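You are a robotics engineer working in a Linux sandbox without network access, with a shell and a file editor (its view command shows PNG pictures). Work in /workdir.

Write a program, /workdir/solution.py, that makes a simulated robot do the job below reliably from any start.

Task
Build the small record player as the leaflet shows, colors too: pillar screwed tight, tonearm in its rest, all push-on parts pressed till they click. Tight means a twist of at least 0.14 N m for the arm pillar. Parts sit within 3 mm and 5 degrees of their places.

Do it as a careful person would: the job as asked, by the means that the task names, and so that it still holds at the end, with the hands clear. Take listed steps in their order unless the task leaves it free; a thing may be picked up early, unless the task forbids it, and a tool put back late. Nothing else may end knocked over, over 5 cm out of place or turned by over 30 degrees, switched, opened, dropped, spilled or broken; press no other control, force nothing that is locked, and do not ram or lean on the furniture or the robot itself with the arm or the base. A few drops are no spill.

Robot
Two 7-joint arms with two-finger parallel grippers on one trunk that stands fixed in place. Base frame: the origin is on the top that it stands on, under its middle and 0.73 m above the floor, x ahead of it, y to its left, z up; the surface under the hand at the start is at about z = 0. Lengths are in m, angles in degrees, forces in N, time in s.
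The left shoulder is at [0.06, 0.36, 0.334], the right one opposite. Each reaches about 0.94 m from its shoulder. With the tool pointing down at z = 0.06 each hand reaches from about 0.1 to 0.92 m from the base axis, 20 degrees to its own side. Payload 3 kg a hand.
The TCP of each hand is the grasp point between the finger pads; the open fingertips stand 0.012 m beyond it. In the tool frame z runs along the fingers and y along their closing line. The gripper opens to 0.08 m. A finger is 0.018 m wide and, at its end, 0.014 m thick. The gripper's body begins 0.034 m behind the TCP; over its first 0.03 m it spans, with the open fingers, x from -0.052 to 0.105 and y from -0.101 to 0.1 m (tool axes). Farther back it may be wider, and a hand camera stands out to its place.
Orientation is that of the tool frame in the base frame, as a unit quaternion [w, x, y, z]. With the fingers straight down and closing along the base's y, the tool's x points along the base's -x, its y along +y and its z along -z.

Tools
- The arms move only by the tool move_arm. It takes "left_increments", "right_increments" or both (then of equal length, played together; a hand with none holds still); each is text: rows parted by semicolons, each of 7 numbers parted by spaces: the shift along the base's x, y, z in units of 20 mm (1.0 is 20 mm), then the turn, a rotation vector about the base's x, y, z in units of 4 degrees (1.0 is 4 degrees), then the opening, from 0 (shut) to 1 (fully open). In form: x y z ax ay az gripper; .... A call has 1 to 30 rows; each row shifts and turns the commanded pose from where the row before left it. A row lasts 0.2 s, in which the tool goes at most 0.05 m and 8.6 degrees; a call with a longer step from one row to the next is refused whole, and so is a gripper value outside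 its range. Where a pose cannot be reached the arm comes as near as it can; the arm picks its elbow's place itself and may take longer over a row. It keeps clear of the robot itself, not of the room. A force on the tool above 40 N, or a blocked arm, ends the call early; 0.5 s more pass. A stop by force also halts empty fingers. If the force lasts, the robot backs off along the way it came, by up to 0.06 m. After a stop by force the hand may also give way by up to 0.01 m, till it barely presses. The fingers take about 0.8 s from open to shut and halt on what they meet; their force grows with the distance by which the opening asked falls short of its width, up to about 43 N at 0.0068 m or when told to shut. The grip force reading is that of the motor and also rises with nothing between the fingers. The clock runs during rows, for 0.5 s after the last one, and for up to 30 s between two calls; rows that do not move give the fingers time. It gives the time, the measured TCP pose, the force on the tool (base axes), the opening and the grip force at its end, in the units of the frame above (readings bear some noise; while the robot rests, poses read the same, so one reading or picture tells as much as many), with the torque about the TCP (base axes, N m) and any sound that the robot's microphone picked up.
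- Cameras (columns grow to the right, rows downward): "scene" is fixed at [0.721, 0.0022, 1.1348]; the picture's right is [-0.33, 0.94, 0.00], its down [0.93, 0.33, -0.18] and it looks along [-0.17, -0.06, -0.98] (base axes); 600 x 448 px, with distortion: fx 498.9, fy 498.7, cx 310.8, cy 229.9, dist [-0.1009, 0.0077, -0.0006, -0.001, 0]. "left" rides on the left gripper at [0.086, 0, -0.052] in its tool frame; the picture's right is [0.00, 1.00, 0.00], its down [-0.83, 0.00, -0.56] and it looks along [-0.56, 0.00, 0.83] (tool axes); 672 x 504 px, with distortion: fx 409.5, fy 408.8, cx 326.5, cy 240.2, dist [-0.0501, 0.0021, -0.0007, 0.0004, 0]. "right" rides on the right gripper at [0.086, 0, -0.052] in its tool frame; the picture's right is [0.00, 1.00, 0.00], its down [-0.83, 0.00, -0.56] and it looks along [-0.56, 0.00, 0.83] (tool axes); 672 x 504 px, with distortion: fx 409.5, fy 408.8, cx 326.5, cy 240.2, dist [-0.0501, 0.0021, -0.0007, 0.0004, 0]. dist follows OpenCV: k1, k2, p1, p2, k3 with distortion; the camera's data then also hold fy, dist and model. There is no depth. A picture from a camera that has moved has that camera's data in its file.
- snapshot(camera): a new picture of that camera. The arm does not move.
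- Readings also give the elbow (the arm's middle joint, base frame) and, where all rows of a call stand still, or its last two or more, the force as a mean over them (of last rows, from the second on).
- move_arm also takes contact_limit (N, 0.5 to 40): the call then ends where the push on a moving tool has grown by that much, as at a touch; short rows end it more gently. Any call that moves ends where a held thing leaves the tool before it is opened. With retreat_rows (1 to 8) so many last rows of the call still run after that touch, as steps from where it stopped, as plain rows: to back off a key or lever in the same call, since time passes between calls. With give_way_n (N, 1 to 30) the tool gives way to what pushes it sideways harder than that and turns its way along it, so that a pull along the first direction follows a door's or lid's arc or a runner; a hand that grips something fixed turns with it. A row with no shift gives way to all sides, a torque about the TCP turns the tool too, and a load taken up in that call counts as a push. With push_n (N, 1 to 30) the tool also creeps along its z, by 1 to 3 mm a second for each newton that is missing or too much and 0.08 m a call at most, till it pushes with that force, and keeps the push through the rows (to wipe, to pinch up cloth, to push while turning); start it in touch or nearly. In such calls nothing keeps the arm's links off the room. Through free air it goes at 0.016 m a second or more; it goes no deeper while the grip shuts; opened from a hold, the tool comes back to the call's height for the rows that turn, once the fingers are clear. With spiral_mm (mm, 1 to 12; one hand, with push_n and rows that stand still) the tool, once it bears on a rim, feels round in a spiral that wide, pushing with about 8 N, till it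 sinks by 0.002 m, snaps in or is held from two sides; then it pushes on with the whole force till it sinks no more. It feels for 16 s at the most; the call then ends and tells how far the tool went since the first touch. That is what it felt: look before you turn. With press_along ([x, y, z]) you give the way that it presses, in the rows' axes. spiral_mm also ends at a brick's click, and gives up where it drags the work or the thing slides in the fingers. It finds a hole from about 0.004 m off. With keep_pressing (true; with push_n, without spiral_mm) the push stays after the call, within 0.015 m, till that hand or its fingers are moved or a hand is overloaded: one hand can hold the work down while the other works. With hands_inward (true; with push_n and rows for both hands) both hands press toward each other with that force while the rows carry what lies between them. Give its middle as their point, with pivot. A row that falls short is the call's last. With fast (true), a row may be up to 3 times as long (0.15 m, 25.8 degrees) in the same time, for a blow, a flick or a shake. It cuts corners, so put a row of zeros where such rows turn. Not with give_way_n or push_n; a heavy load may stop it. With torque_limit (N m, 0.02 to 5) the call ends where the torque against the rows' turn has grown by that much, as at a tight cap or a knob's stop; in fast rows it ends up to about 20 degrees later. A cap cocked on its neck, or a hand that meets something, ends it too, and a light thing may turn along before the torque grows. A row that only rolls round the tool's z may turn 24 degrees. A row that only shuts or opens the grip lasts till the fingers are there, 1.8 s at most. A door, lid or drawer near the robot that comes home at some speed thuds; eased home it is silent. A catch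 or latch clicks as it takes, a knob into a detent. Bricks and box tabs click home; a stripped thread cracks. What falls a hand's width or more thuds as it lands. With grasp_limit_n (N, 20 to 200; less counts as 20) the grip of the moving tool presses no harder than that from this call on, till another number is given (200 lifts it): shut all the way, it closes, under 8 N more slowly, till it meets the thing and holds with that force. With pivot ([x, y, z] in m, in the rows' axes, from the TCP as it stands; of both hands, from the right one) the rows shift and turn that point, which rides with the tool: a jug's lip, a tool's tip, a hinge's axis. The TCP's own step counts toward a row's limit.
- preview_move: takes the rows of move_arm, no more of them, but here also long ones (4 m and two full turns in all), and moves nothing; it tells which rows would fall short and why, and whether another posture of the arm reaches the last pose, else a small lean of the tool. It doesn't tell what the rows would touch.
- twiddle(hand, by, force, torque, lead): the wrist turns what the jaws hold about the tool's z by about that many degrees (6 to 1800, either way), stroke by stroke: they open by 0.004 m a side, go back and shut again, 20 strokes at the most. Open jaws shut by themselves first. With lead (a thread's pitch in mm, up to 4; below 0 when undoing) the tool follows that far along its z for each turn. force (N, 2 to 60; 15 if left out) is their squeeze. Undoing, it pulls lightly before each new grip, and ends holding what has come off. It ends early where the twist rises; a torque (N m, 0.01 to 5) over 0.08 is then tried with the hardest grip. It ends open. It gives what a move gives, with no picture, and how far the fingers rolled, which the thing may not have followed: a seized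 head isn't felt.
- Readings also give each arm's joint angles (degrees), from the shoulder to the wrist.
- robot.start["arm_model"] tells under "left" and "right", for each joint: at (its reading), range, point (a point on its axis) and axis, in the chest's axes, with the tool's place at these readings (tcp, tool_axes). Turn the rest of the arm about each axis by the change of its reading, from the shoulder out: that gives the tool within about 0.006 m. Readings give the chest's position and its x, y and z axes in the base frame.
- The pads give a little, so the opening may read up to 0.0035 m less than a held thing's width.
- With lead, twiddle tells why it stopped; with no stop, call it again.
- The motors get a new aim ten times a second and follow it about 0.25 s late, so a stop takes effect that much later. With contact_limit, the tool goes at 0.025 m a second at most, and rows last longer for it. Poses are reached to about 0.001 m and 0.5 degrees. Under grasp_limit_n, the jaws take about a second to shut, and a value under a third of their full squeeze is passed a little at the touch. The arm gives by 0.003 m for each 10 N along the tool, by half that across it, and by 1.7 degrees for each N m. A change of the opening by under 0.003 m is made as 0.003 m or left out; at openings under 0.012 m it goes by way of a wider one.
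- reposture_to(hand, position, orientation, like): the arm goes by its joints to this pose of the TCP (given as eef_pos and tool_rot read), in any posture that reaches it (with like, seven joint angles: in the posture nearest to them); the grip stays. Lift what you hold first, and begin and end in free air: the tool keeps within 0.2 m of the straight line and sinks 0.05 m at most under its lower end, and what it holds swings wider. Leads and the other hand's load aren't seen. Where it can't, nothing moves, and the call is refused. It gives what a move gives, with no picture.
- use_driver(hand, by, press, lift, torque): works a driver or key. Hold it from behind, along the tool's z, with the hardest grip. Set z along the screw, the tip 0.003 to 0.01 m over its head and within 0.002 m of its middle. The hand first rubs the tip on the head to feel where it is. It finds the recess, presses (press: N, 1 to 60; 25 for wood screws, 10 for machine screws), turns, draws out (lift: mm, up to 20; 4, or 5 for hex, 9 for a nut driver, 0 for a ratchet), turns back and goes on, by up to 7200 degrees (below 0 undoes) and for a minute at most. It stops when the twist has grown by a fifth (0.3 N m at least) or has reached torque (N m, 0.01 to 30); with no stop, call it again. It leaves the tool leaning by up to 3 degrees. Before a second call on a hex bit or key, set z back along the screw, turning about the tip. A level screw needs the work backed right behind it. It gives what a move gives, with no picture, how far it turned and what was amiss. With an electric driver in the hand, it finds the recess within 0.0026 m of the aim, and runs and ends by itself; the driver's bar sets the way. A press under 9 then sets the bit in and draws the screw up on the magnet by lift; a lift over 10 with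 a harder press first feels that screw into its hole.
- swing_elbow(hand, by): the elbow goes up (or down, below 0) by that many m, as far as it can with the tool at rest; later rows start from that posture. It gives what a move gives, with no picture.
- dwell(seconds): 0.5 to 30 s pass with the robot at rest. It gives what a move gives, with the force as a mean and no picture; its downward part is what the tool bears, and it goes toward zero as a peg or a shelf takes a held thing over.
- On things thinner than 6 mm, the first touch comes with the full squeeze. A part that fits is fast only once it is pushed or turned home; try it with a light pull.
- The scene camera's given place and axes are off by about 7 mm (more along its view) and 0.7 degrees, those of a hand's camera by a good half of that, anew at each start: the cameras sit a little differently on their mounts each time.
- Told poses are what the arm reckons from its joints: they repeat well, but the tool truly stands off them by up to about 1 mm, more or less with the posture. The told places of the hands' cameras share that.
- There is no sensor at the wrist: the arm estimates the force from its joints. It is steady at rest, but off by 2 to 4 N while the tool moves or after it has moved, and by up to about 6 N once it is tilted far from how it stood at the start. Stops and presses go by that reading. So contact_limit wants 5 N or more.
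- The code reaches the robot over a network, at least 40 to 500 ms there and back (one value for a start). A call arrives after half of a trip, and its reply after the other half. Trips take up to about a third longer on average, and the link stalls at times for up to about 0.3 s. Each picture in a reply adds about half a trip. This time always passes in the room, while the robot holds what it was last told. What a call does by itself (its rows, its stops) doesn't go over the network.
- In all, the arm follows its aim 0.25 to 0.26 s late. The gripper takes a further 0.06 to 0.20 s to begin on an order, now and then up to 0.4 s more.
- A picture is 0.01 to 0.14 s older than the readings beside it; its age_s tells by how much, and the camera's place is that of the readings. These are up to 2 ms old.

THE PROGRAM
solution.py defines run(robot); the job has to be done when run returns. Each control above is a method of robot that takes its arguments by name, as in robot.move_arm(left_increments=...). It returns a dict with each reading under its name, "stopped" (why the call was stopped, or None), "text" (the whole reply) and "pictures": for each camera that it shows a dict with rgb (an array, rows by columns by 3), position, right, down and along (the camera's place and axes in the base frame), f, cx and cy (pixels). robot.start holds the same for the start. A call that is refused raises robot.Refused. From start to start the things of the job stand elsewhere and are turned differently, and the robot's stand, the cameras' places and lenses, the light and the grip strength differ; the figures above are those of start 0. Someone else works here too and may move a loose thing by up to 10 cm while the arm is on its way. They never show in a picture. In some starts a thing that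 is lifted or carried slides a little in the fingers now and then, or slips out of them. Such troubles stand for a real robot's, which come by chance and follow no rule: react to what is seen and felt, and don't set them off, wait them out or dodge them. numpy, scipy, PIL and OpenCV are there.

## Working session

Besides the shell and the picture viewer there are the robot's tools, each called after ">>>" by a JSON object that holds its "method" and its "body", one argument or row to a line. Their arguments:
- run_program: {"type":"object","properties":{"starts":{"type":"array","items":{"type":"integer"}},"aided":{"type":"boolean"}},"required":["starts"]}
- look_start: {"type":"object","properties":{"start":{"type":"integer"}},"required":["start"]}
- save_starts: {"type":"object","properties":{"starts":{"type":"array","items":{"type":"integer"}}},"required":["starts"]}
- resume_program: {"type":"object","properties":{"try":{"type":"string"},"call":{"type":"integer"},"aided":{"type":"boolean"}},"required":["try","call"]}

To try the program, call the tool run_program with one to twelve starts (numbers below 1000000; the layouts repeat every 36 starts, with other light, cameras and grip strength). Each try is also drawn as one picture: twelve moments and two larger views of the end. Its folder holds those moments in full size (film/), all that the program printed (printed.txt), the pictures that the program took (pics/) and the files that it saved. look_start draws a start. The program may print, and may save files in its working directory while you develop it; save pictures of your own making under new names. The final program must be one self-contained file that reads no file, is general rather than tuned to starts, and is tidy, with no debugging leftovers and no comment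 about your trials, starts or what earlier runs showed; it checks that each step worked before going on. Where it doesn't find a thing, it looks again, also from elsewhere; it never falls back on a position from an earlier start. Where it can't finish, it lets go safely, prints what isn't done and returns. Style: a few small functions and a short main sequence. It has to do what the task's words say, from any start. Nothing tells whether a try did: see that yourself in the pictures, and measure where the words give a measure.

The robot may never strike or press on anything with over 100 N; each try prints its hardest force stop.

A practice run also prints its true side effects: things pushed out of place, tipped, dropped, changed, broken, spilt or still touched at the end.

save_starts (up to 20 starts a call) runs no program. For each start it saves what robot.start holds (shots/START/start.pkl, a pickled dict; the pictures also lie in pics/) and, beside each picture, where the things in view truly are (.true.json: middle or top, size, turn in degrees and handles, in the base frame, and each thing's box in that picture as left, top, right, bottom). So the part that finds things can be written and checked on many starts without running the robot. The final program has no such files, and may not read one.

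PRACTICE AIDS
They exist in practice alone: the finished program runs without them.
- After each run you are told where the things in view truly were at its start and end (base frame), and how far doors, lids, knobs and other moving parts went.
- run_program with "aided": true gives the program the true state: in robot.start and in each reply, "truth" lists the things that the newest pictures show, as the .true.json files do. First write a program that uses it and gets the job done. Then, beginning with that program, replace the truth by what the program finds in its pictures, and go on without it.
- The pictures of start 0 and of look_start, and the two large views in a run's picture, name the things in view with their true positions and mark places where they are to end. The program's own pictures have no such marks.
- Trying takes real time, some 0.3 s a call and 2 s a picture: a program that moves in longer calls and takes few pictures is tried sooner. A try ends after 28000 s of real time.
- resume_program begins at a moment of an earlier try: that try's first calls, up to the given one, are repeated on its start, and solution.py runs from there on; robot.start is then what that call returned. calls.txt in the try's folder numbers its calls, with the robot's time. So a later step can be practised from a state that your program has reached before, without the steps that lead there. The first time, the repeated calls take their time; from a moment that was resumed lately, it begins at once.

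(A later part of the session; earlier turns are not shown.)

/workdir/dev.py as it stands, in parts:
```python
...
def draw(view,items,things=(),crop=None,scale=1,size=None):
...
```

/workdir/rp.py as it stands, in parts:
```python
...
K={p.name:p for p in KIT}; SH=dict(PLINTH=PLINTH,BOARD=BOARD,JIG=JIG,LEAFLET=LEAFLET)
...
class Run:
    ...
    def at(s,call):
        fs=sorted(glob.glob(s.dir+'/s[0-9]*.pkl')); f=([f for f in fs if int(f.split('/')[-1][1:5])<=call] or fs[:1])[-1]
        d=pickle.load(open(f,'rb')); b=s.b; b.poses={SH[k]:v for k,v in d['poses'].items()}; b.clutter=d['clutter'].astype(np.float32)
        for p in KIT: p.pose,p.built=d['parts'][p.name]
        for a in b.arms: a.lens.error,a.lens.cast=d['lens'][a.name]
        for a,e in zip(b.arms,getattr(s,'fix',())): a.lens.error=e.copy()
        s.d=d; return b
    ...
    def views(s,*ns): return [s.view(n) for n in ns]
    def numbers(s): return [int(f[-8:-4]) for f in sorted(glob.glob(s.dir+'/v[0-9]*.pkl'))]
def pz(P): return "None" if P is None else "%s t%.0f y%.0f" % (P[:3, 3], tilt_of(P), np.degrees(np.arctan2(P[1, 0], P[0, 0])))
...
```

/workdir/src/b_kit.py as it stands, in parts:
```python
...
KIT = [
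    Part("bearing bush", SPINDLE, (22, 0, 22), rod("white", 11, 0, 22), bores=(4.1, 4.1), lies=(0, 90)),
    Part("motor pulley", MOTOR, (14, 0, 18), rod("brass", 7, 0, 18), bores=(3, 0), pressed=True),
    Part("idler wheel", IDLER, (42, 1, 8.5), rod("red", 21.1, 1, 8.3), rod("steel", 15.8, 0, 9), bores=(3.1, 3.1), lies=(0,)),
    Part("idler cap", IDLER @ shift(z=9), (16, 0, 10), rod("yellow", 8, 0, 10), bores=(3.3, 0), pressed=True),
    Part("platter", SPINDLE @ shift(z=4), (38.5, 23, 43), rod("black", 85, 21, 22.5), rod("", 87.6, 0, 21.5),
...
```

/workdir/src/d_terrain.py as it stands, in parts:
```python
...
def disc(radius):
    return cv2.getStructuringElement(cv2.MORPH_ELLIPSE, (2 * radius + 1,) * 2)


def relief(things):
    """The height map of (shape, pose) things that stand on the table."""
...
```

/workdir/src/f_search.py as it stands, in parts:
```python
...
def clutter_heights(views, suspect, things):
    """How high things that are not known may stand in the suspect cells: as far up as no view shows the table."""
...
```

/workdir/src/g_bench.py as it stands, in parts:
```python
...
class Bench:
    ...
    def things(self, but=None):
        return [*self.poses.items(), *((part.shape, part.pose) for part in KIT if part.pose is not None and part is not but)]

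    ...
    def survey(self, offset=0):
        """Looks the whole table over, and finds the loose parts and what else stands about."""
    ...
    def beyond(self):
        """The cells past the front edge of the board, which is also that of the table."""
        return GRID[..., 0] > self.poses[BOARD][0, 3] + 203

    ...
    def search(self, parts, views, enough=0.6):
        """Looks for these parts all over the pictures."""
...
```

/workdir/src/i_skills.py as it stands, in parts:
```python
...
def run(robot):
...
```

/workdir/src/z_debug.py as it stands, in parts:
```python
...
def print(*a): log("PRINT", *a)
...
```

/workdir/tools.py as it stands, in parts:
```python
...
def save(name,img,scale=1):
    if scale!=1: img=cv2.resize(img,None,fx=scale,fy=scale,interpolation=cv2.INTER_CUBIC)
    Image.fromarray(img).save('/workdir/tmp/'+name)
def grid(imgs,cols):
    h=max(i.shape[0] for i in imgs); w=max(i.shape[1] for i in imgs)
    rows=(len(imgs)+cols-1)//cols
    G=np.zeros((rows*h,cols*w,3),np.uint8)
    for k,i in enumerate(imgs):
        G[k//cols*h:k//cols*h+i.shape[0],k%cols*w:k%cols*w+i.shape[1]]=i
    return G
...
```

```bash
cd /workdir && cat src/i_skills* src/z_debug*
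```

```text
# ---------------------------------------------------------------- handling a part

def look_around(bench, part, arm):
    return bench.use(arm).tour(np.r_[part.centre[:2], apply(part.pose, part.shape.corners)[:, 2].max() + 45], bench.terrain())


def locate(bench, part):
    """Takes the part's pose from close pictures."""
    views = look_around(bench, part, bench.arms[int(part.centre[1] < 0)])
    part.fit, part.pose = examine(part, part.centre, views, bench.things(part), bench.floor(part))
    if part.fit < 0.7:
        part.pose = None
        bench.search([part], views, 0.95)
        raise Trouble("the %s is not where it was" % part.name)


def seen_in_hand(part, held, view):
    """The part's pose in the tool's frame, as the hand's camera shows it."""
    pose = refine(part.shape, view.tool @ held, [view], (), (3, 0.1, 3, 0.1, 8, 2), (12, 8, 5, 3, 2, 1.5), axes=view.tool[:3, :3])
    return inv(view.tool) @ pose


def slide(part, seen, view):
    """By how many mm the part has moved across the line of sight since it was seen so in the hand."""
    before, now = (apply(pose, part.shape.corners) - MOUNT[:3, 3] for pose in (seen, seen_in_hand(part, seen, view)))
    return (norm(unit(now) - unit(before), axis=1) * norm(before, axis=1)).mean()


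def pick(bench, part, plan):
    """Grips the part, and returns its pose in the tool's frame."""
    arm, tool = bench.use(plan.arm), part.pose @ plan.grasp.tool
    before = tool @ shift(z=-min(20, 60 * abs(tool[2, 1])))
    arm.grip = plan.opening
    arm.travel(before, bench.terrain(), 35)
    view, things = arm.look(), bench.things(part)
    if view.shows(apply(part.pose, part.shape.corners), things).mean() > 0.5 and merit(part, part.pose, [view], things) < 0.3:
        raise Trouble("the %s has moved" % part.name)
    arm.move(shift(z=8) @ before, before, tool, wait=1, pace=4, contact_limit=9)
    if arm.off(tool) > 4:
        raise Trouble("the hand met something on its way to the %s" % part.name)
    arm.move(grip=0, wait=1)
    if abs(arm.opening + 1 - plan.grasp.width) > 3:
        raise Trouble("the fingers did not get the %s" % part.name)
    miss = inv(arm.tool) @ tool
    return shift(y=-miss[1, 3]) @ miss @ inv(plan.grasp.tool)


def hover(bench, arm, tool):
    """Carries what the hand holds to a little above the goal and all that is under it."""
    terrain, load = bench.terrain(), apply(tool, arm.load)
    arm.travel(tool, terrain, max(0, (terrain.levels[cells(load)][:, 2] - load[:, 2]).max()) + 12)


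def gap(arm, tool):
    return arm.tool[2, 3] - tool[2, 3]


def lower(arm, tool, feel=2):
    """Comes straight down on the goal until it is there or touches; feels for the way in if it touches too early."""
    arm.move(shift(z=gap(arm, tool)) @ tool, wait=1)
    arm.move(tool, pace=2.5, wait=1, contact_limit=7)
    if gap(arm, tool) > feel:
        arm.move(wait=10, push_n=10, spiral_mm=4, press_along=[0, 0, -1])


def press(arm, tool, needs_click):
    """Presses harder and harder, until the tool is down or the part has clicked."""
    for force in (16, 26, 35):
        if not arm.clicks and (needs_click or gap(arm, tool) > 2):
            arm.move(shift(z=-gap(arm, tool) - force / 3 - 2) @ arm.tool, pace=0.8, contact_limit=force)


def screw_tight(arm):
    for _ in range(4):
        reply = arm.robot.twiddle(hand=arm.name, by=1800, force=15, torque=0.22, lead=2.5)
        arm.read(reply)
        if "rose to the torque" in reply["text"]:
            arm.clicks += 1
            return


def insert(arm, part, tool):
    """Feels the held part into its seat, and presses or screws it home."""
    arm.clicks, depth = 0, 11 if part.name == "arm pillar" else 3.5
    lower(arm, tool, depth)
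    if part.name != "arm pillar" and gap(arm, tool) < 8:
        press(arm, tool, part.pressed)
    if gap(arm, tool) > depth + 0.5 and not arm.clicks:
        raise Trouble("the %s did not go onto its seat" % part.name)
    if part.name == "arm pillar":
        screw_tight(arm)


def release(arm, opening):
    arm.move(grip=opening, wait=1)
    arm.load = arm.load[:0]
    arm.move(shift(z=35) @ arm.tool, pace=10)


def deliver(bench, part, plan, held):
    """Takes the held part to the goal of the plan; returns its pose there."""
    arm, goal = plan.arm, plan.goal
    seen = seen_in_hand(part, held, arm.look())
    hover(bench, arm, goal @ inv(held))
    view = arm.look()
    if arm.opening < plan.grasp.width - 6 or slide(part, seen, view) > 2.5:
        raise Trouble("the %s slid in the fingers" % part.name)
    if plan.host:
        place = inv(bench.poses[plan.host]) @ goal
        bench.refit(plan.host, [view], [(part.shape, view.tool @ held)])
        goal = bench.poses[plan.host] @ place
    if plan.host is PLINTH:
        insert(arm, part, goal @ inv(held))
    else:
        lower(arm, goal @ inv(held), 5 if plan.host else np.inf)
    return goal


def carry(bench, part, plan):
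    """Moves the part as planned; puts it back if that goes wrong."""
    arm, held, pose = plan.arm, pick(bench, part, plan), part.pose
    arm.load, part.pose = apply(held, part.shape.corners), None
    try:
        pose = deliver(bench, part, plan, held)
    except Trouble:
        if arm.opening > 4:
            hover(bench, arm, pose @ inv(held))
            lower(arm, pose @ inv(held), np.inf)
        raise
    finally:
        part.pose = pose
    release(arm, plan.grasp.width + 7)


def seat_error(bench, part, arm):
    """The part's pose from its seat, as close pictures show it."""
    views = look_around(bench, part, arm)
    bench.refit(PLINTH, views, [(part.shape, part.pose)], part)
    things, seat = bench.things(part), bench.poses[PLINTH] @ part.seat
    poses = [refine(part.shape, shift(z=rise) @ seat, views, things, (0.5, 0.5, 2, 1, 1, 3)) for rise in range(0, 16, 3)]
    part.fit, part.pose = max(((merit(part, pose, views, things), pose) for pose in poses), key=first)
    if part.fit < 0.55:
        raise Trouble("the %s is not on its seat" % part.name)
    return inv(seat) @ part.pose


def urge(bench, part, plan):
    """Screws the pillar on further, or presses on the top of any other part with the fingertips."""
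    arm, seat = plan.arm, bench.poses[PLINTH] @ part.seat
    tool = shift(*part.pose[:3, 3]) @ frame(turn=turn_of(plan.goal @ plan.grasp.tool))
    if part.name == "arm pillar":
        arm.grip, tool = plan.grasp.width + 9, shift(z=plan.grasp.tool[2, 3]) @ tool
    else:
        arm.grip, tool = 2.5 * part.bores[1] if part.round or part.bores[1] else 9, shift(z=part.shape.points[:, 2].max() + 12) @ tool
    arm.travel(tool, bench.terrain(), 20)
    lower(arm, tool, np.inf)
    if part.name == "arm pillar":
        screw_tight(arm)
    else:
        arm.clicks = 0
        press(arm, shift(z=seat[2, 3] - part.pose[2, 3]) @ tool, True)
    arm.move(shift(z=35) @ arm.tool, pace=10)


def settle(bench, part, plan):
    """Makes sure that the part is home."""
    for tries in range(3):
        error = seat_error(bench, part, plan.arm)
        home = norm(error[:3, 3]) < 2.3 and tilt_of(error) < 4
        if home and (plan.arm.clicks or tries or not part.pressed):
            part.built, part.pose = True, bench.poses[PLINTH] @ part.seat
            return
        urge(bench, part, plan)
    raise Trouble("the %s does not go home" % part.name)


def let_go(bench):
    """Sets down what a hand still holds, and lifts the hands off the table."""
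    for arm in bench.arms:
        if len(arm.load) and arm.opening > 4:
            lower(arm, shift(z=-apply(arm.tool, arm.load)[:, 2].min()) @ arm.tool, np.inf)
        if arm.grip == 0 or arm.tool[2, 3] < 100:
            release(arm, max(arm.grip, min(arm.opening + 7, 80)))


def build(bench, part):
    """Builds one part in; returns whether that worked."""
    setbacks = 0
    while not part.built and setbacks < 8:
        try:
            if part.pose is None:
                setbacks += 1
                bench.survey(40 * (-1) ** setbacks)
                continue
            locate(bench, part)
            plan = plan_for(bench, part, min(setbacks, 2.5))
            if plan is None:
                raise Trouble("there is no way to take the %s" % part.name)
            carry(bench, part, plan)
            if plan.host is PLINTH:
                settle(bench, part, plan)
            setbacks += 0.4
        except Trouble as trouble:
            print("Trying again:", trouble)
            setbacks += 1
            let_go(bench)
    return part.built


def run(robot):
    bench = Bench(robot)
    bench.survey()
    for part in KIT:
        if not build(bench, part):
            print("Not done:", part.name)
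    for arm in bench.arms:
        bench.park(arm)


# ================================================================ dev only
import pickle, time, traceback, functools
np.set_printoptions(suppress=True, precision=1, linewidth=200)
LOG = open("log.txt", "w"); T0 = time.time(); STATE = dict(pic=0, call=0, truth=[], bench=None)
_print = print
def log(*a): _print(*a, file=LOG, flush=True)
def print(*a): log("PRINT", *a)
def pz(P): return "None" if P is None else "%s t%.0f y%.0f" % (P[:3, 3], tilt_of(P), np.degrees(np.arctan2(P[1, 0], P[0, 0])))
def dz(P): return "%s%s" % (P[:3, 3], turn_of(P))
ALIAS = {'platter': 'player platter', 'tonearm': 'kit tonearm', 'speaker': 'speaker unit', 'grille': 'speaker grille', 'orange knob': 'ribbed knob', 'white knob': 'ribbed knob'}
def vs_truth(part, pose):
    if pose is None: return ""
    c = apply(pose, part.shape.middle); L = [t for t in STATE["truth"] if t["name"] == ALIAS.get(part.name, part.name)]
    if not L: return ""
    t = min(L, key=lambda t: norm(np.array(t["centre"]) * 1000 - c))
    return "TRUE d%s t%s y%s" % (np.array(t["centre"]) * 1000 - c, t["tilt"], t["yaw"])
class Spy:
    def __init__(self, robot): self.robot, self.start, self.Refused = robot, robot.start, robot.Refused
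    def __getattr__(self, name):
        def call(**kw):
            STATE["call"] += 1
            try: r = getattr(self.robot, name)(**kw)
            except Exception as e:
                log("   REFUSED", name, str(kw)[:300], str(e)[:300]); raise
            if r.get("truth"): STATE["truth"] = r["truth"]["things"] if isinstance(r["truth"], dict) else r["truth"]
            if name == "snapshot":
                STATE["pic"] += 1; return r
            hand = kw.get("hand") or ("left" if "left_increments" in kw else "right")
            skip = ("time_s", "chest", "left_", "right_", "left joints", "right joints", "stops so far")
            extra = " / ".join(l[:230] for l in r["text"].split("\n") if l and not l.startswith(skip))
            opts = {k: v for k, v in kw.items() if k not in ("hand", "position", "orientation", "like") and not k.endswith("increments")}
            if opts or extra or r["stopped"] or r[hand + "_finger_force"] > 30 and not STATE.get("held"):
                log("   #%d %s %s %s p%s w%.1f F%s Tz%.2f %s" % (STATE["call"], hand[0], name[:4], opts or "", np.array(r[hand + "_eef_pos"]) * 1000, r[hand + "_gripper_width"] * 1000,
                    np.array(r[hand + "_wrist_force"]), r[hand + "_wrist_torque"][2], extra))
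            STATE["held"] = r[hand + "_finger_force"] > 30
            return r
        return call
def snap(tag, **more):
    b = STATE["bench"]; names = {PLINTH: "PLINTH", BOARD: "BOARD", JIG: "JIG", LEAFLET: "LEAFLET"}
    pickle.dump(dict(more, poses={names[k]: v for k, v in b.poses.items()}, parts={p.name: (p.pose, p.built) for p in KIT}, clutter=b.clutter.astype(np.uint8),
                     lens={a.name: (a.lens.error, a.lens.cast) for a in b.arms}, pic=STATE["pic"], truth=STATE["truth"]), open("s%04d_%s.pkl" % (STATE["call"], tag), "wb"))
def watch(owner, name, show):
    get, put = (owner.__getitem__, owner.__setitem__) if isinstance(owner, dict) else (functools.partial(getattr, owner), functools.partial(setattr, owner))
    f = get(name)
    def g(*a, **k):
        t = time.process_time(); r = f(*a, **k); m = show(r, *a, **k)
        if m: log("%s %s (%.0fs)" % (name, m, time.process_time() - t))
        return r
    put(name, g)
def _look(v, arm):
    v.number = STATE["call"]
    pickle.dump(dict(v.picture, rgb=cv2.imencode(".png", v.picture["rgb"])[1], opening=v.opening, hand=arm.name, truth=STATE["truth"]), open("v%04d.pkl" % STATE["call"], "wb"))
def _survey(r, b, *a):
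    snap("survey"); return "#%d plinth %s missing %s weak %s" % (STATE["call"], pz(b.poses[PLINTH]), [p.name for p in KIT if p.pose is None],
                                                       ["%s %.2f" % (p.name, p.fit) for p in KIT if p.pose is not None and not p.built and p.fit < 0.9])
def _plan(p, b, part, *a):
    snap("plan", part=part.name)
    if p is None: return "NONE"
    a, e, ter = part.pose @ p.grasp.tool, p.goal @ p.grasp.tool, b.terrain(part)
    return "%s %s lean %.0f>%.0f room %d,%d worth %.1f grasp %s goal %s" % (p.arm.name, "FINAL" if p.host is PLINTH else "step", 180 - tilt_of(a), 180 - tilt_of(e),
        ter.hand_room(a, p.grasp.width + 7), ter.hand_room(e, p.grasp.width + 7), p.grasp.worth, p.grasp.tool[:3, 3], pz(p.goal))
G = globals()
watch(Bench, "__init__", lambda r, b, *a: STATE.update(bench=b))
watch(Arm, "look", _look)
watch(Bench, "survey", _survey)
watch(Arm, "tour", lambda r, *a: str([v.number for v in r]))
watch(G, "locate", lambda r, b, p: "fit %.2f %s %s" % (p.fit, pz(p.pose), vs_truth(p, p.pose)))
watch(G, "plan_for", _plan)
watch(G, "seen_in_hand", lambda r, p, h, v: "v%d change %s%s fit %.2f %s" % (v.number, (r - h)[:3, 3], turn_of(r @ inv(h)), merit(p, v.tool @ r, [v], ()), vs_truth(p, v.tool @ h)))
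watch(G, "slide", lambda r, *a: "%.2f" % r)
watch(G, "seat_error", lambda r, b, p, *a: "fit %.2f %s %s" % (p.fit, dz(r), vs_truth(p, b.poses[PLINTH] @ p.seat)))
_refit, _build, _insert, _run, _merit = Bench.refit, build, insert, run, merit
def refit(b, shape, views, *a, **k):
    old = b.poses[shape]; _refit(b, shape, views, *a, **k); log("refit", len(views), dz(inv(old) @ b.poses[shape]))
Bench.refit = refit
NEEDS = {"idler cap": ["idler wheel"], "record weight": ["platter"], "tonearm": ["arm pillar", "arm rest"], "counterweight": ["tonearm"], "pivot cap": ["tonearm"], "grille": ["speaker"]}
def build(b, part):
    if any(p.name in NEEDS.get(part.name, ()) and not p.built for p in KIT): return False
    log("==== %s #%d wall %.0f" % (part.name, STATE["call"], time.time() - T0)); return _build(b, part)
def insert(arm, part, tool, *a):
    log("insert to", tool[:3, 3]); r = _insert(arm, part, tool, *a); log("inserted: off", (arm.tool - tool)[:3, 3], "clicks", arm.clicks); return r
def run(robot):
    try: _run(Spy(robot))
    except Exception: log(traceback.format_exc()); _print("CRASH")
    log("END wall %.0f cpu %.0f calls %d" % (time.time() - T0, time.process_time(), STATE["call"]))
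    if not all(p.built for p in KIT): _print("not built:", [p.name for p in KIT if not p.built])
```

```bash
cd /workdir && cat rp.py dev.py ed.py sv.py t_plan.py t_find.py tools.py; ls runs | tail -40; du -sh runs; df -h /workdir | tail -1; nproc; free -m
```

```text
"""replay helpers for runs with the debug layer"""
from dev import *
import pickle,glob,sys,time
np.set_printoptions(suppress=True,precision=2,linewidth=190)
K={p.name:p for p in KIT}; SH=dict(PLINTH=PLINTH,BOARD=BOARD,JIG=JIG,LEAFLET=LEAFLET)
class Rob:
    Refused=RuntimeError
class Run:
    def __init__(s,name):
        s.dir=glob.glob('/workdir/runs/%s*'%name)[0]; s.start=int(s.dir.split('start')[-1])
        r=Rob(); r.start=load(s.start%36); s.b=Bench(r); s.at(0)
    def at(s,call):
        fs=sorted(glob.glob(s.dir+'/s[0-9]*.pkl')); f=([f for f in fs if int(f.split('/')[-1][1:5])<=call] or fs[:1])[-1]
        d=pickle.load(open(f,'rb')); b=s.b; b.poses={SH[k]:v for k,v in d['poses'].items()}; b.clutter=d['clutter'].astype(np.float32)
        for p in KIT: p.pose,p.built=d['parts'][p.name]
        for a in b.arms: a.lens.error,a.lens.cast=d['lens'][a.name]
        for a,e in zip(b.arms,getattr(s,'fix',())): a.lens.error=e.copy()
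        s.d=d; return b
    def recal(s):
        b=s.at(58); far=s.views(*[n for n in s.numbers() if n<=58]); P=b.poses[PLINTH]
        for w in ((3,2,1.5,1),(1.5,1)): P=refine(PLINTH,P,far,(),(10,10,.3,.01,.01,2),w,[a.lens for a in b.arms])
        s.fix=[a.lens.error.copy() for a in b.arms]
    def view(s,n):
        p=pickle.load(open(s.dir+'/v%04d.pkl'%n,'rb')); p['rgb']=cv2.imdecode(p['rgb'],1)
        v=View(p,s.b.arms[p['hand']=='right'].lens,p['opening']); v.truth=p['truth']; v.number=n; return v
    def views(s,*ns): return [s.view(n) for n in ns]
    def numbers(s): return [int(f[-8:-4]) for f in sorted(glob.glob(s.dir+'/v[0-9]*.pkl'))]
def pz(P): return "None" if P is None else "%s t%.0f y%.0f" % (P[:3, 3], tilt_of(P), np.degrees(np.arctan2(P[1, 0], P[0, 0])))
def hmap(b,p,c,R=170,s=3,but=True):
    H=np.maximum(relief(b.things(p if but else None)),b.clutter); i,j=cells(np.array(c)); n=R//2
    H=np.pad(H,n)[i:i+2*n,j:j+2*n]; im=cv2.applyColorMap(np.clip(H*2.3,0,255).astype(np.uint8),cv2.COLORMAP_TURBO)[...,::-1]
    im=cv2.resize(im,None,fx=s,fy=s,interpolation=cv2.INTER_NEAREST); cv2.circle(im,(n*s,n*s),4,(255,255,255),1)
    for a in range(10,2*n,15):
        for d in range(10,2*n,15): cv2.putText(im,'%d'%H[a,d],(d*s-8,a*s+4),0,.35,(255,255,255),1)
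    return im
def ortho(V,c,z,things=(),R=170,s=3):
    n=R//2; g=np.dstack(np.meshgrid(*[np.arange(2*n*s)*2/s-R]*2,indexing='ij'))+c[:2]; P=np.insert(g,2,z,axis=2)
    return [sample(v.picture['rgb'],v.project(P)) for v in V]
import glob
exec(''.join(open(f).read() for f in sorted(glob.glob('/workdir/src/[a-y]_*.py'))))
from tools import pk, rep, save, grid, load, truth, ruled, warp, plinth as true_plinth
def draw(view,items,things=(),crop=None,scale=1,size=None):
    im=view.picture['rgb']; o=np.zeros(2)
    if crop is not None:
        c=view.project(np.array(crop[0],float)); r=int(crop[1]*view.picture['f']/norm(view.camera[:3,3]-crop[0]))
        o=np.round(c)-r; im=cv2.getRectSubPix(im,(2*r+1,2*r+1),tuple(np.round(c).astype(float))); scale=size/(2*r+1)
    im=cv2.resize(im,(size,size) if crop is not None else None,fx=scale,fy=scale,interpolation=cv2.INTER_CUBIC)
    im=(255*(im/255.)**0.75).astype(np.uint8)
    for shape,pose in items:
        for p in Outline(shape,pose,view,things).pixels:
            q=(p-o+0.5)*scale-0.5; cv2.circle(im,(int(q[0]*8),int(q[1]*8)),6,(255,0,255),-1,cv2.LINE_AA,3)
    return im
def sub(f,*pairs):
    f='/workdir/src/'+f if '/' not in f else f
    s=open(f).read()
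    for a,b in zip(pairs[::2],pairs[1::2]):
        assert s.count(a)==1,(f,a,s.count(a)); s=s.replace(a,b)
    open(f,'w').write(s)
def cut(f,start,end,new):
    f='/workdir/src/'+f if '/' not in f else f
    s=open(f).read(); assert s.count(start)==1,(start,s.count(start)); i=s.index(start); j=s.index(end,i+1) if end else len(s)
    open(f,'w').write(s[:i]+new+s[j:])
from dev import *
import pickle,glob,time,sys
from tools import scatter
np.set_printoptions(suppress=True,precision=2,linewidth=190)
STARTS=[s for s in range(36,72) if s!=67]
def survey(s):
    lens={'left':Lens(),'right':Lens()}; V={}; T={}
    for f in sorted(glob.glob('/workdir/runs/01[012]_start%d/*.pkl'%s)):
        p=pickle.load(open(f,'rb')); V[f.split('/')[-1][:-4]]=View(p,lens[p['hand']],p['opening'])
        for t in p['truth']: T[(t['name'],tuple(t['centre']))]=t
    return V,list(T.values()),lens
def calibrated(s):
    V,T,lens=survey(s); B,e=pickle.load(open('/workdir/tmp/cal%d.pkl'%s,'rb'))
    for k in lens: lens[k].error=e[k]
    return V,T,lens,B
def rl(v,T,axes,a,b,s,step=5):
    c=v.camera; p=dict(v.picture,position=c[:3,3]/1000,right=c[:3,0],down=c[:3,1],along=c[:3,2])
    im=ruled(p,T[:3,3]/1000,T[:3,axes[0]],T[:3,axes[1]],a,b,s,step)
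    return (255*(im/255.)**0.7).astype(np.uint8)
K={p.name:p for p in KIT}
def balance(V,lens,B):
    pts=apply(B,BOARD.skin[(BOARD.colours=='board')&(BOARD.skin[:,1,2]>.9),0])
    for l in lens.values():
        t=np.vstack([v.tones_at(pts[v.shows(pts,[(PLINTH,B)])]) for v in V.values() if v.lens is l])
        l.cast=np.r_[np.median(t[:,:2],0)-(.16,-.18),np.percentile(t[:,2],70)]
ALIAS={'platter':'player platter','tonearm':'kit tonearm','speaker':'speaker unit','grille':'speaker grille','orange knob':'ribbed knob','white knob':'ribbed knob'}
def nearest_truth(part,pose,T):
    c=apply(pose,part.shape.middle); L=[t for t in T if t['name']==ALIAS.get(part.name,part.name)]
    if not L: return None,99
    t=min(L,key=lambda t:norm(np.array(t['centre'])*1000-c)); return t,norm(np.array(t['centre'])*1000-c)
def tilt(P): return np.degrees(np.arccos(np.clip(P[2,2],-1,1)))
import os
def scene(s):
    V,T,lens,B=calibrated(s); balance(V,lens,B); views=list(V.values())
    m=overhead([V['o_left'],V['o_right']],0); _,L=rectangle(m['white'],((-40,-210),(0,210)),((-40,-240),(25,240)),range(-24,25,2))
    J=(JIG,B@shift(-119,320,-22)); things=[(PLINTH,B),(LEAFLET,L),(BOARD,B),J]; floor=footing(relief([(BOARD,B),(PLINTH,B),J]))
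    f='/workdir/tmp/seen%d.pkl'%s
    if not os.path.exists(f): pickle.dump({k:v.astype(np.float16) for k,v in overhead(views,floor[...,1]+14,things).items()},open(f,'wb'))
    free=(cv2.dilate(relief([(LEAFLET,L)]),disc(4))==0)&(abs(GRID-B[:2,3]+(35,0))<(275,620)).all(-1)
    seen={k:v.astype(np.float32) for k,v in pickle.load(open(f,'rb')).items()}
    seen['board']=np.maximum(seen['board'],(GRID[...,0]>B[0,3]+203)*(1-seen['wood']))
    return V,T,B,L,views,things,floor,seen,free
from sv import *
class Rob: pass
def bench_of(s):
    r=Rob(); r.start=load(s%36); b=Bench(r)
    V,T,B,L,views,things,floor,seen,free=scene(s); _,_,P=pickle.load(open('tmp/found%d.pkl'%s,'rb'))
    b.poses=dict(things)
    for p in KIT: p.pose,p.built=P[p.name],False
    f='tmp/clut%d.pkl'%s
    if not os.path.exists(f): pickle.dump(cv2.dilate(clutter_heights(views,(cv2.dilate(relief(b.things()),disc(3))==0)&~b.beyond(),things),disc(4)),open(f,'wb'))
    b.clutter=pickle.load(open(f,'rb')); return b
def one(s):
    b=bench_of(s); msg=''; T0=time.time()
    for p in KIT:
        if p.pose is None: msg+=' [%s unseen]'%p.name; continue
        steps=[]; t0=time.time(); tl=tilt(p.pose)
        for k in range(4):
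            plan=plan_for(b,p)
            if plan is None: steps.append('NONE'); break
            ter=b.terrain(p); a,e=p.pose@plan.grasp.tool,plan.goal@plan.grasp.tool
            steps.append('%s%s%d>%d r%d,%d w%.0f'%(plan.arm.name[0],'=' if plan.host is PLINTH else '|' if plan.goal[2,2]>.9 else '_',180-tilt(a),180-tilt(e),ter.hand_room(a,plan.grasp.width+7),ter.hand_room(e,plan.grasp.width+7),plan.grasp.worth))
            if plan.host is PLINTH: break
            p.pose=plan.goal
        if len(steps)>1 or 'NONE' in steps or ' r0' in steps[0] or VERB: msg+=' [%s %d: %s]'%(p.name.split()[-1],tl,' '.join(steps if VERB or ' r0' in steps[-1] or steps[-1][1]!='=' else steps[:-1]))
        p.built=True; p.pose=b.poses[PLINTH]@p.seat
    print(s,'%.0fs'%(time.time()-T0),msg,flush=True)
VERB=len(sys.argv)==2
if __name__=='__main__':
    from multiprocessing import Pool
    with Pool(2) as p: p.map(one,[int(a) for a in sys.argv[1:]] or STARTS,1)
from sv import *
SYM=('bearing bush','idler wheel','record weight','counterweight')
def one(s):
    V,T,B,L,views,things,floor,seen,free=scene(s); t1=time.time()
    for p in KIT: p.pose=None
    identify(KIT,views,things,floor,seen,free); msg=''
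    for p in KIT:
        if p.pose is None: msg+=' [%s none]'%p.name; continue
        t,d=nearest_truth(p,p.pose,T)
        if t is None: msg+=' [%s notruth]'%p.name; continue
        e=abs(tilt(p.pose)-t['tilt']); e=min(e,abs(180-tilt(p.pose)-t['tilt'])) if p.name in SYM else e
        if d>4 or e>10 or p.fit<.8: msg+=' [%s d%.0f tilt %.0f/%.0f m%.2f]'%(p.name,d,tilt(p.pose),t['tilt'],p.fit)
    print(s,'%.0fs'%(time.time()-t1),msg,flush=True)
    pickle.dump((B,L,{p.name:p.pose for p in KIT}),open('tmp/found%d.pkl'%s,'wb'))
if __name__=='__main__':
    from multiprocessing import Pool
    with Pool(2) as p: p.map(one,[int(a) for a in sys.argv[1:]] or STARTS,1)
import pickle, json, glob, numpy as np, cv2
from PIL import Image
def load(s): return pickle.load(open(f'/workdir/shots/{s}/start.pkl','rb'))
def truth(s):
    out={}
    for c in ('scene','left','right'):
        for t in json.load(open(f'/workdir/shots/{s}/pics/000_{c}.true.json'))['things']:
            out[(t['name'],tuple(t['centre']))]=t
    return list(out.values())
def save(name,img,scale=1):
    if scale!=1: img=cv2.resize(img,None,fx=scale,fy=scale,interpolation=cv2.INTER_CUBIC)
    Image.fromarray(img).save('/workdir/tmp/'+name)
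def grid(imgs,cols):
    h=max(i.shape[0] for i in imgs); w=max(i.shape[1] for i in imgs)
    rows=(len(imgs)+cols-1)//cols
    G=np.zeros((rows*h,cols*w,3),np.uint8)
    for k,i in enumerate(imgs):
        G[k//cols*h:k//cols*h+i.shape[0],k%cols*w:k%cols*w+i.shape[1]]=i
    return G
def pk(run,n):
    r=pickle.load(open(glob.glob(f'/workdir/runs/{run}*/{n}.pkl')[0],'rb'))
    return list(r['pictures'].values())[0] if 'pictures' in r else r
def proj(p,P):
    P=np.asarray(P,float)-p['position']
    x=P@p['right']/(P@p['along']); y=P@p['down']/(P@p['along'])
    k1,k2,p1,p2,k3=p['dist']; r2=x*x+y*y; f=1+k1*r2+k2*r2*r2
    return np.stack([p['cx']+p['f']*(x*f+2*p1*x*y+p2*(r2+2*x*x)),p['cy']+p['fy']*(y*f+p1*(r2+2*y*y)+2*p2*x*y)],-1)
def warp(p,o,u,v,w,h):
    a,b=np.meshgrid(np.arange(w),np.arange(h))
    uv=proj(p,np.array(o)+a[...,None]*np.array(u)+b[...,None]*np.array(v)).astype(np.float32)
    return cv2.remap(p['rgb'],uv[...,0],uv[...,1],cv2.INTER_CUBIC)
def plinth(i):
    for t in truth(i):
        if 'plinth' in t['name']: return np.array(t['centre'])
    return {5:np.array([0.516,-0.1,.058]),25:np.array([0.516,-0.05,.058]),34:np.array([0.516,-0.1,.058])}[i%36]
from explib import q2R, rz, rx, ry, DOWN, Rot
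def rep(run,n): return pickle.load(open(glob.glob(f'/workdir/runs/{run}*/{n}.pkl')[0],'rb'))
def ruled(p,o,u,v,a,b,s,step=10):
    """plane through o, mm ranges a (along u) and b (along v), s px per mm, with a grid"""
    u,v=np.array(u,float),np.array(v,float)
    im=warp(p,np.array(o)+(a[0]*u+b[0]*v)/1000,u/s/1000,v/s/1000,int((a[1]-a[0])*s),int((b[1]-b[0])*s)).copy()
    ov=im.copy()
    for t in range(-(-a[0]//step)*step,a[1],step):
        x=int((t-a[0])*s); cv2.line(ov,(x,0),(x,im.shape[0]),(0,255,255),1); cv2.putText(im,str(t),(x+1,10),0,0.35,(255,255,0),1)
    for t in range(-(-b[0]//step)*step,b[1],step):
        y=int((t-b[0])*s); cv2.line(ov,(0,y),(im.shape[1],y),(0,255,255),1); cv2.putText(im,str(t),(1,y-1),0,0.35,(255,255,0),1)
    return cv2.addWeighted(im,0.75,ov,0.25,0)
def toolpose(p):
    C=np.array([[0,1,0],[-.8271,0,-.5621],[-.5621,0,.8271]]).T
    R=np.array([p['right'],p['down'],p['along']]).T@C.T
    return p['position']-R@[0.086,0,-0.052],R
def scatter(sets,xr,yr,size=700,step=(0.2,0.2)):
    im=np.full((size,size,3),225,np.uint8)
    X=lambda x:int((x-xr[0])/(xr[1]-xr[0])*size); Y=lambda y:int((yr[1]-y)/(yr[1]-yr[0])*size)
    for x in np.arange(np.ceil(xr[0]/step[0])*step[0],xr[1],step[0]): cv2.line(im,(X(x),0),(X(x),size),(195,195,195)); cv2.putText(im,'%.1f'%x,(X(x),size-4),0,.4,(0,0,0))
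    for y in np.arange(np.ceil(yr[0]/step[1])*step[1],yr[1],step[1]): cv2.line(im,(0,Y(y)),(size,Y(y)),(195,195,195)); cv2.putText(im,'%.1f'%y,(2,Y(y)),0,.4,(0,0,0))
    for pts,c,r in sets:
        for x,y in np.array(pts).reshape(-1,2): cv2.circle(im,(X(x),Y(y)),r,c,-1)
    return im
010_start46
010_start47
011_start48
011_start49
011_start50
011_start51
011_start52
011_start53
011_start54
011_start55
011_start56
011_start57
011_start58
011_start59
012_start60
012_start61
012_start62
012_start63
012_start64
012_start65
012_start66
012_start67
012_start68
012_start69
012_start70
012_start71
013_start0
013_start43
014_start72
014_start73
014_start74
014_start75
014_start76
014_start77
014_start78
014_start79
014_start80
014_start81
014_start82
014_start83
2.6G	runs
/dev/vda        252G  4.4G   77G   6% /
2
               total        used        free      shared  buff/cache   available
Mem:            3984         360        3290          13         560        3624
Swap:              0           0           0
```

```bash
cd /workdir && export OMP_NUM_THREADS=1 OPENBLAS_NUM_THREADS=1 && ls runs/014_start76 | head -40 | tr '\n' ' '; ls runs/014_start72 | tr '\n' ' '; cat > t_sprof.py <<'EOF'
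from rp import *
import cProfile,pstats
cv2.setNumThreads(1)
R=Run(sys.argv[1]); n=int(sorted(glob.glob(R.dir+'/s*survey.pkl'))[0].split('/')[-1][1:5]); b=R.at(n)
t=time.time(); V=R.views(*[k for k in R.numbers() if k<=n]); print(len(V),'views',time.time()-t)
old={p.name:p.pose for p in KIT}
for p in KIT: p.pose=None
def go():
    b.search(KIT,V)
    unknown = (cv2.dilate(relief(b.things()), disc(3)) == 0) & ~b.beyond()
    b.clutter = cv2.dilate(clutter_heights(V, unknown, list(b.poses.items())), disc(4))
cProfile.run('go()','tmp/prof'); pstats.Stats('tmp/prof').sort_stats('cumtime').print_stats(28)
for p in KIT: print(p.name,'%.2f'%p.fit,pz(p.pose),pz(old[p.name]))
EOF
python t_sprof.py 014_start76 | cut -c1-150 | grep -v '^$'
```

```text
calls.txt film film.png log.txt pics printed.txt s0038_survey.pkl s0047_plan.pkl s0081_plan.pkl s0106_plan.pkl s0159_plan.pkl s0199_plan.pkl s0210_plan.pkl s0223_plan.pkl s0234_plan.pkl s0247_plan.pkl s0258_plan.pkl s0271_plan.pkl s0282_plan.pkl s0292_plan.pkl s0326_plan.pkl s0360_plan.pkl s0385_plan.pkl s0411_plan.pkl s0445_plan.pkl s0471_plan.pkl s0506_plan.pkl s0538_plan.pkl s0591_plan.pkl s0625_plan.pkl s0664_plan.pkl s0699_plan.pkl s0740_plan.pkl solution.py v0002.pkl v0004.pkl v0007.pkl v0009.pkl v0011.pkl v0013.pkl log.txt pics printed.txt solution.py v0002.pkl v0004.pkl v0007.pkl v0009.pkl v0011.pkl v0013.pkl v0015.pkl v0017.pkl v0019.pkl v0021.pkl v0024.pkl v0026.pkl v0028.pkl v0030.pkl v0032.pkl v0034.pkl v0036.pkl v0038.pkl 18 views 0.730567216873169
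Fri Jan  1 22:44:32 2027    tmp/prof
         35304088 function calls in 72.582 seconds
   Ordered by: cumulative time
   List reduced from 272 to 28 due to restriction <28>
   ncalls  tottime  percall  cumtime  percall filename:lineno(function)
        1    0.000    0.000   72.582   72.582 {built-in method builtins.exec}
        1    0.000    0.000   72.582   72.582 <string>:1(<module>)
        1    0.000    0.000   72.582   72.582 /workdir/t_sprof.py:8(go)
        1    0.008    0.008   70.142   70.142 <string>:869(search)
        1    0.001    0.001   67.202   67.202 <string>:763(identify)
       43    0.005    0.000   65.758    1.529 <string>:727(examine)
      104    0.002    0.000   65.058    0.626 <string>:729(best_of)
    20846    0.019    0.000   43.658    0.002 {built-in method builtins.sorted}
     3799    0.016    0.000   43.638    0.011 <string>:730(<genexpr>)
     3695    2.666    0.001   43.622    0.012 <string>:697(guess)
    47098    2.572    0.000   35.159    0.001 <string>:291(shows)
     4124    2.247    0.001   24.549    0.006 <string>:639(edge_fit)
    19225    1.739    0.000   22.852    0.001 <string>:304(__init__)
      296    0.006    0.000   21.413    0.072 <string>:716(polished)
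      429    0.005    0.000   21.329    0.050 <string>:718(fitted)
   178317    9.806    0.000   20.631    0.000 <string>:110(entry)
      429    0.252    0.001   13.810    0.032 <string>:344(refine)
     4124    0.974    0.000   13.339    0.003 <string>:625(colour_fit)
   150522    3.826    0.000   10.206    0.000 <string>:263(project)
  2487754    9.651    0.000    9.651    0.000 {method 'reduce' of 'numpy.ufunc' objects}
     4124    0.508    0.000    8.323    0.002 <string>:650(bore_fit)
      429    0.006    0.000    7.407    0.017 <string>:677(merit)
  1249219    0.527    0.000    6.050    0.000 {method 'sum' of 'numpy.ndarray' objects}
    84774    0.531    0.000    5.977    0.000 <string>:233(sample)
       10    0.277    0.028    5.202    0.520 <string>:578(materials_at)
    84774    4.250    0.000    4.250    0.000 {remap}
bearing bush 1.37 [ 642.44 -159.42    8.58] t0 y1 [ 642.44 -159.42    8.58] t0 y1
motor pulley 1.11 [ 719.83 -276.3    15.13] t90 y157 [ 719.83 -276.3    15.13] t90 y157
idler wheel 1.51 [674.09 -25.94   8.04] t0 y-0 [674.09 -25.94   8.04] t0 y-0
idler cap 1.05 [ 444.07 -409.49   10.94] t162 y90 [ 444.07 -409.49   10.94] t162 y90
platter 1.64 [ 452.41 -275.67    8.75] t0 y8 [ 452.41 -275.67    8.75] t0 y8
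record weight 1.50 [ 674.37 -382.36    8.16] t0 y-4 [ 674.37 -382.36    8.16] t0 y-4
arm rest 1.07 [328.66 338.12  16.27] t89 y97 [328.66 338.12  16.27] t89 y97
arm pillar 1.26 [733.31 319.32  20.99] t90 y172 [733.31 319.32  20.99] t90 y172
tonearm 1.33 [406.6 247.3   8. ] t0 y1 [406.6 247.3   8. ] t0 y1
counterweight 1.30 [562.67 434.53  -0.55] t0 y-0 [562.67 434.53  -0.55] t0 y-0
pivot cap 1.39 [631.76 256.39   8.96] t0 y-5 [631.76 256.39   8.96] t0 y-5
speaker 1.48 [446.07 305.51   8.25] t0 y-1 [446.07 305.51   8.25] t0 y-1
orange knob 1.46 [714.7  202.21   9.08] t0 y-1 [714.7  202.21   9.08] t0 y-1
white knob 1.33 [649.63 130.99   8.7 ] t0 y6 [649.63 130.99   8.7 ] t0 y6
grille 1.35 [492.16 411.49   5.39] t12 y0 [492.16 411.49   5.39] t12 y0
```

```bash
cd /workdir && export OMP_NUM_THREADS=1 OPENBLAS_NUM_THREADS=1 && cp -r src src_ctx5 && W=210 ./lg 014_start81 | grep -v -E "^ #[0-9]+ [lr] move \{.(cl|push)" | awk '/==== arm rest/,/==== arm pillar/' | head -50; W=210 ./lg 014_start81 grille | head -40
```

```text
==== arm rest #330 wall 1843
PRINT Trying again: the arm rest is not where it was
locate fit 1.12 [502.2 319.9 16.7] t90 y-111 TRUE d[-0.5 -0.1 0.5] t90 y69.0
plan_for left step lean 48>42 room 6,6 worth 5.1 grasp [-9.5 -3. 37.2] goal [397. 319.8 10.8] t0 y-100
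seen_in_hand v356 change [0.1 -0.1 0.2][0. -1.7 -0.3] fit 1.11 TRUE d[-1.1 0.3 0.7] t90 y69.0
seen_in_hand v360 change [-0. 0.2 0.1][0. 0.7 0.4] fit 1.08 TRUE d[0.2 0.8 -0.] t0 y-14.0
slide 0.15
refit 1 [-0.3 -1.2 -0.][-0. -0. -0.1]
locate fit 0.92 [396.9 319. 10.6] t0 y-104 TRUE d[0.1 -0. 0.4] t0 y-14.0
plan_for left FINAL lean 0>0 room 22,6 worth 6.0 grasp [0. 0. 54.9] goal [536.1 56.3 32.9] t0 y-0
seen_in_hand v381 change [0. -0.1 -0.3][0.2 -0.1 -0.9] fit 0.77 TRUE d[-0.2 0.3 0.2] t1 y-14.0
seen_in_hand v385 change [-0.3 -0.1 0.3][0.2 0.1 1.9] fit 0.86 TRUE d[-0.4 0.2 0.5] t1 y90.0
slide 0.21
refit 1 [0.2 -0.2 -0.][-0. 0. -0.]
insert to [536.9 56.2 87.7]
inserted: off [0.2 0.2 -0.5] clicks 1
refit 4 [-0.1 -0.2 -0.][-0. 0. 0.]
seat_error fit 0.89 [0. -0. 0.4][0. 0.1 -1.] TRUE d[-0.3 0.1 0.1] t0 y89.0
==== arm pillar #399 wall 2076
==== grille #689 wall 3396
PRINT Trying again: the grille is not where it was
survey #727 plinth [258.3 -542.5 44.6] t0 y30 missing [] weak [] (18s)
PRINT Trying again: the grille is not where it was
survey #765 plinth [260.9 -546. 44.6] t0 y29 missing [] weak [] (18s)
PRINT Trying again: the grille is not where it was
survey #803 plinth [258.9 -542.3 44.5] t0 y29 missing [] weak [] (19s)
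PRINT Trying again: the grille is not where it was
survey #841 plinth [261.8 -547. 44.5] t0 y29 missing [] weak [] (19s)
PRINT Not done: grille
END wall 3848 cpu 325 calls 842
```

```bash
cd /workdir && export OMP_NUM_THREADS=1 OPENBLAS_NUM_THREADS=1 && grep -n -A8 "==== grille" runs/014_start81/log.txt | cut -c1-200; grep -n -A6 "==== arm rest" runs/014_start81/log.txt | cut -c1-200; rm -f tmp/*.png; cat > t1.py <<'EOF'
from rp import *
R=Run('014_start81'); b=R.at(38); print(pz(K['grille'].pose),pz(K['arm rest'].pose))
g0,r0=K['grille'].pose,K['arm rest'].pose
ns=R.numbers(); A=[n for n in ns if 330<n<340]; B=[n for n in ns if 689<n<700]; print(A,B)
b=R.at(689)
ims=[draw(v,[(K['arm rest'].shape,r0)],scale=.6) for v in R.views(*A[:4])]+[draw(v,[(K['grille'].shape,g0)],scale=.6) for v in R.views(*B[:4])]
save('a.png',grid(ims,4))
EOF
python t1.py
```

```text
286:==== grille #689 wall 3396
287-tour [] (1s)
288-PRINT Trying again: the grille is not where it was
289-tour [696, 698, 700, 702] (0s)
290-tour [704, 706, 708, 710] (0s)
291-tour [713, 715, 717, 719] (0s)
292-tour [721, 723, 725, 727] (0s)
293-survey #727 plinth [ 258.3 -542.5   44.6] t0 y30 missing [] weak [] (18s)
294-tour [] (1s)
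128:==== arm rest #330 wall 1843
129-tour [333, 335, 337, 339] (0s)
130-PRINT Trying again: the arm rest is not where it was
131-tour [343, 345, 347, 349] (0s)
132-locate fit 1.12 [502.2 319.9  16.7] t90 y-111 TRUE d[-0.5 -0.1  0.5] t90 y69.0 (2s)
133-plan_for left step lean 48>42 room 6,6 worth 5.1 grasp [-9.5 -3.  37.2] goal [397.  319.8  10.8] t0 y-100 (1s)
134-   #354 l move {'contact_limit': 9} p[537.  307.   27.3] w29.4 F[ 1.3  2.6 -0.8] Tz0.28 
[330.18 291.13   5.44] t12 y-180 [594.84 356.91  16.62] t90 y-162
[333, 335, 337, 339] [691, 693, 696, 698]
```

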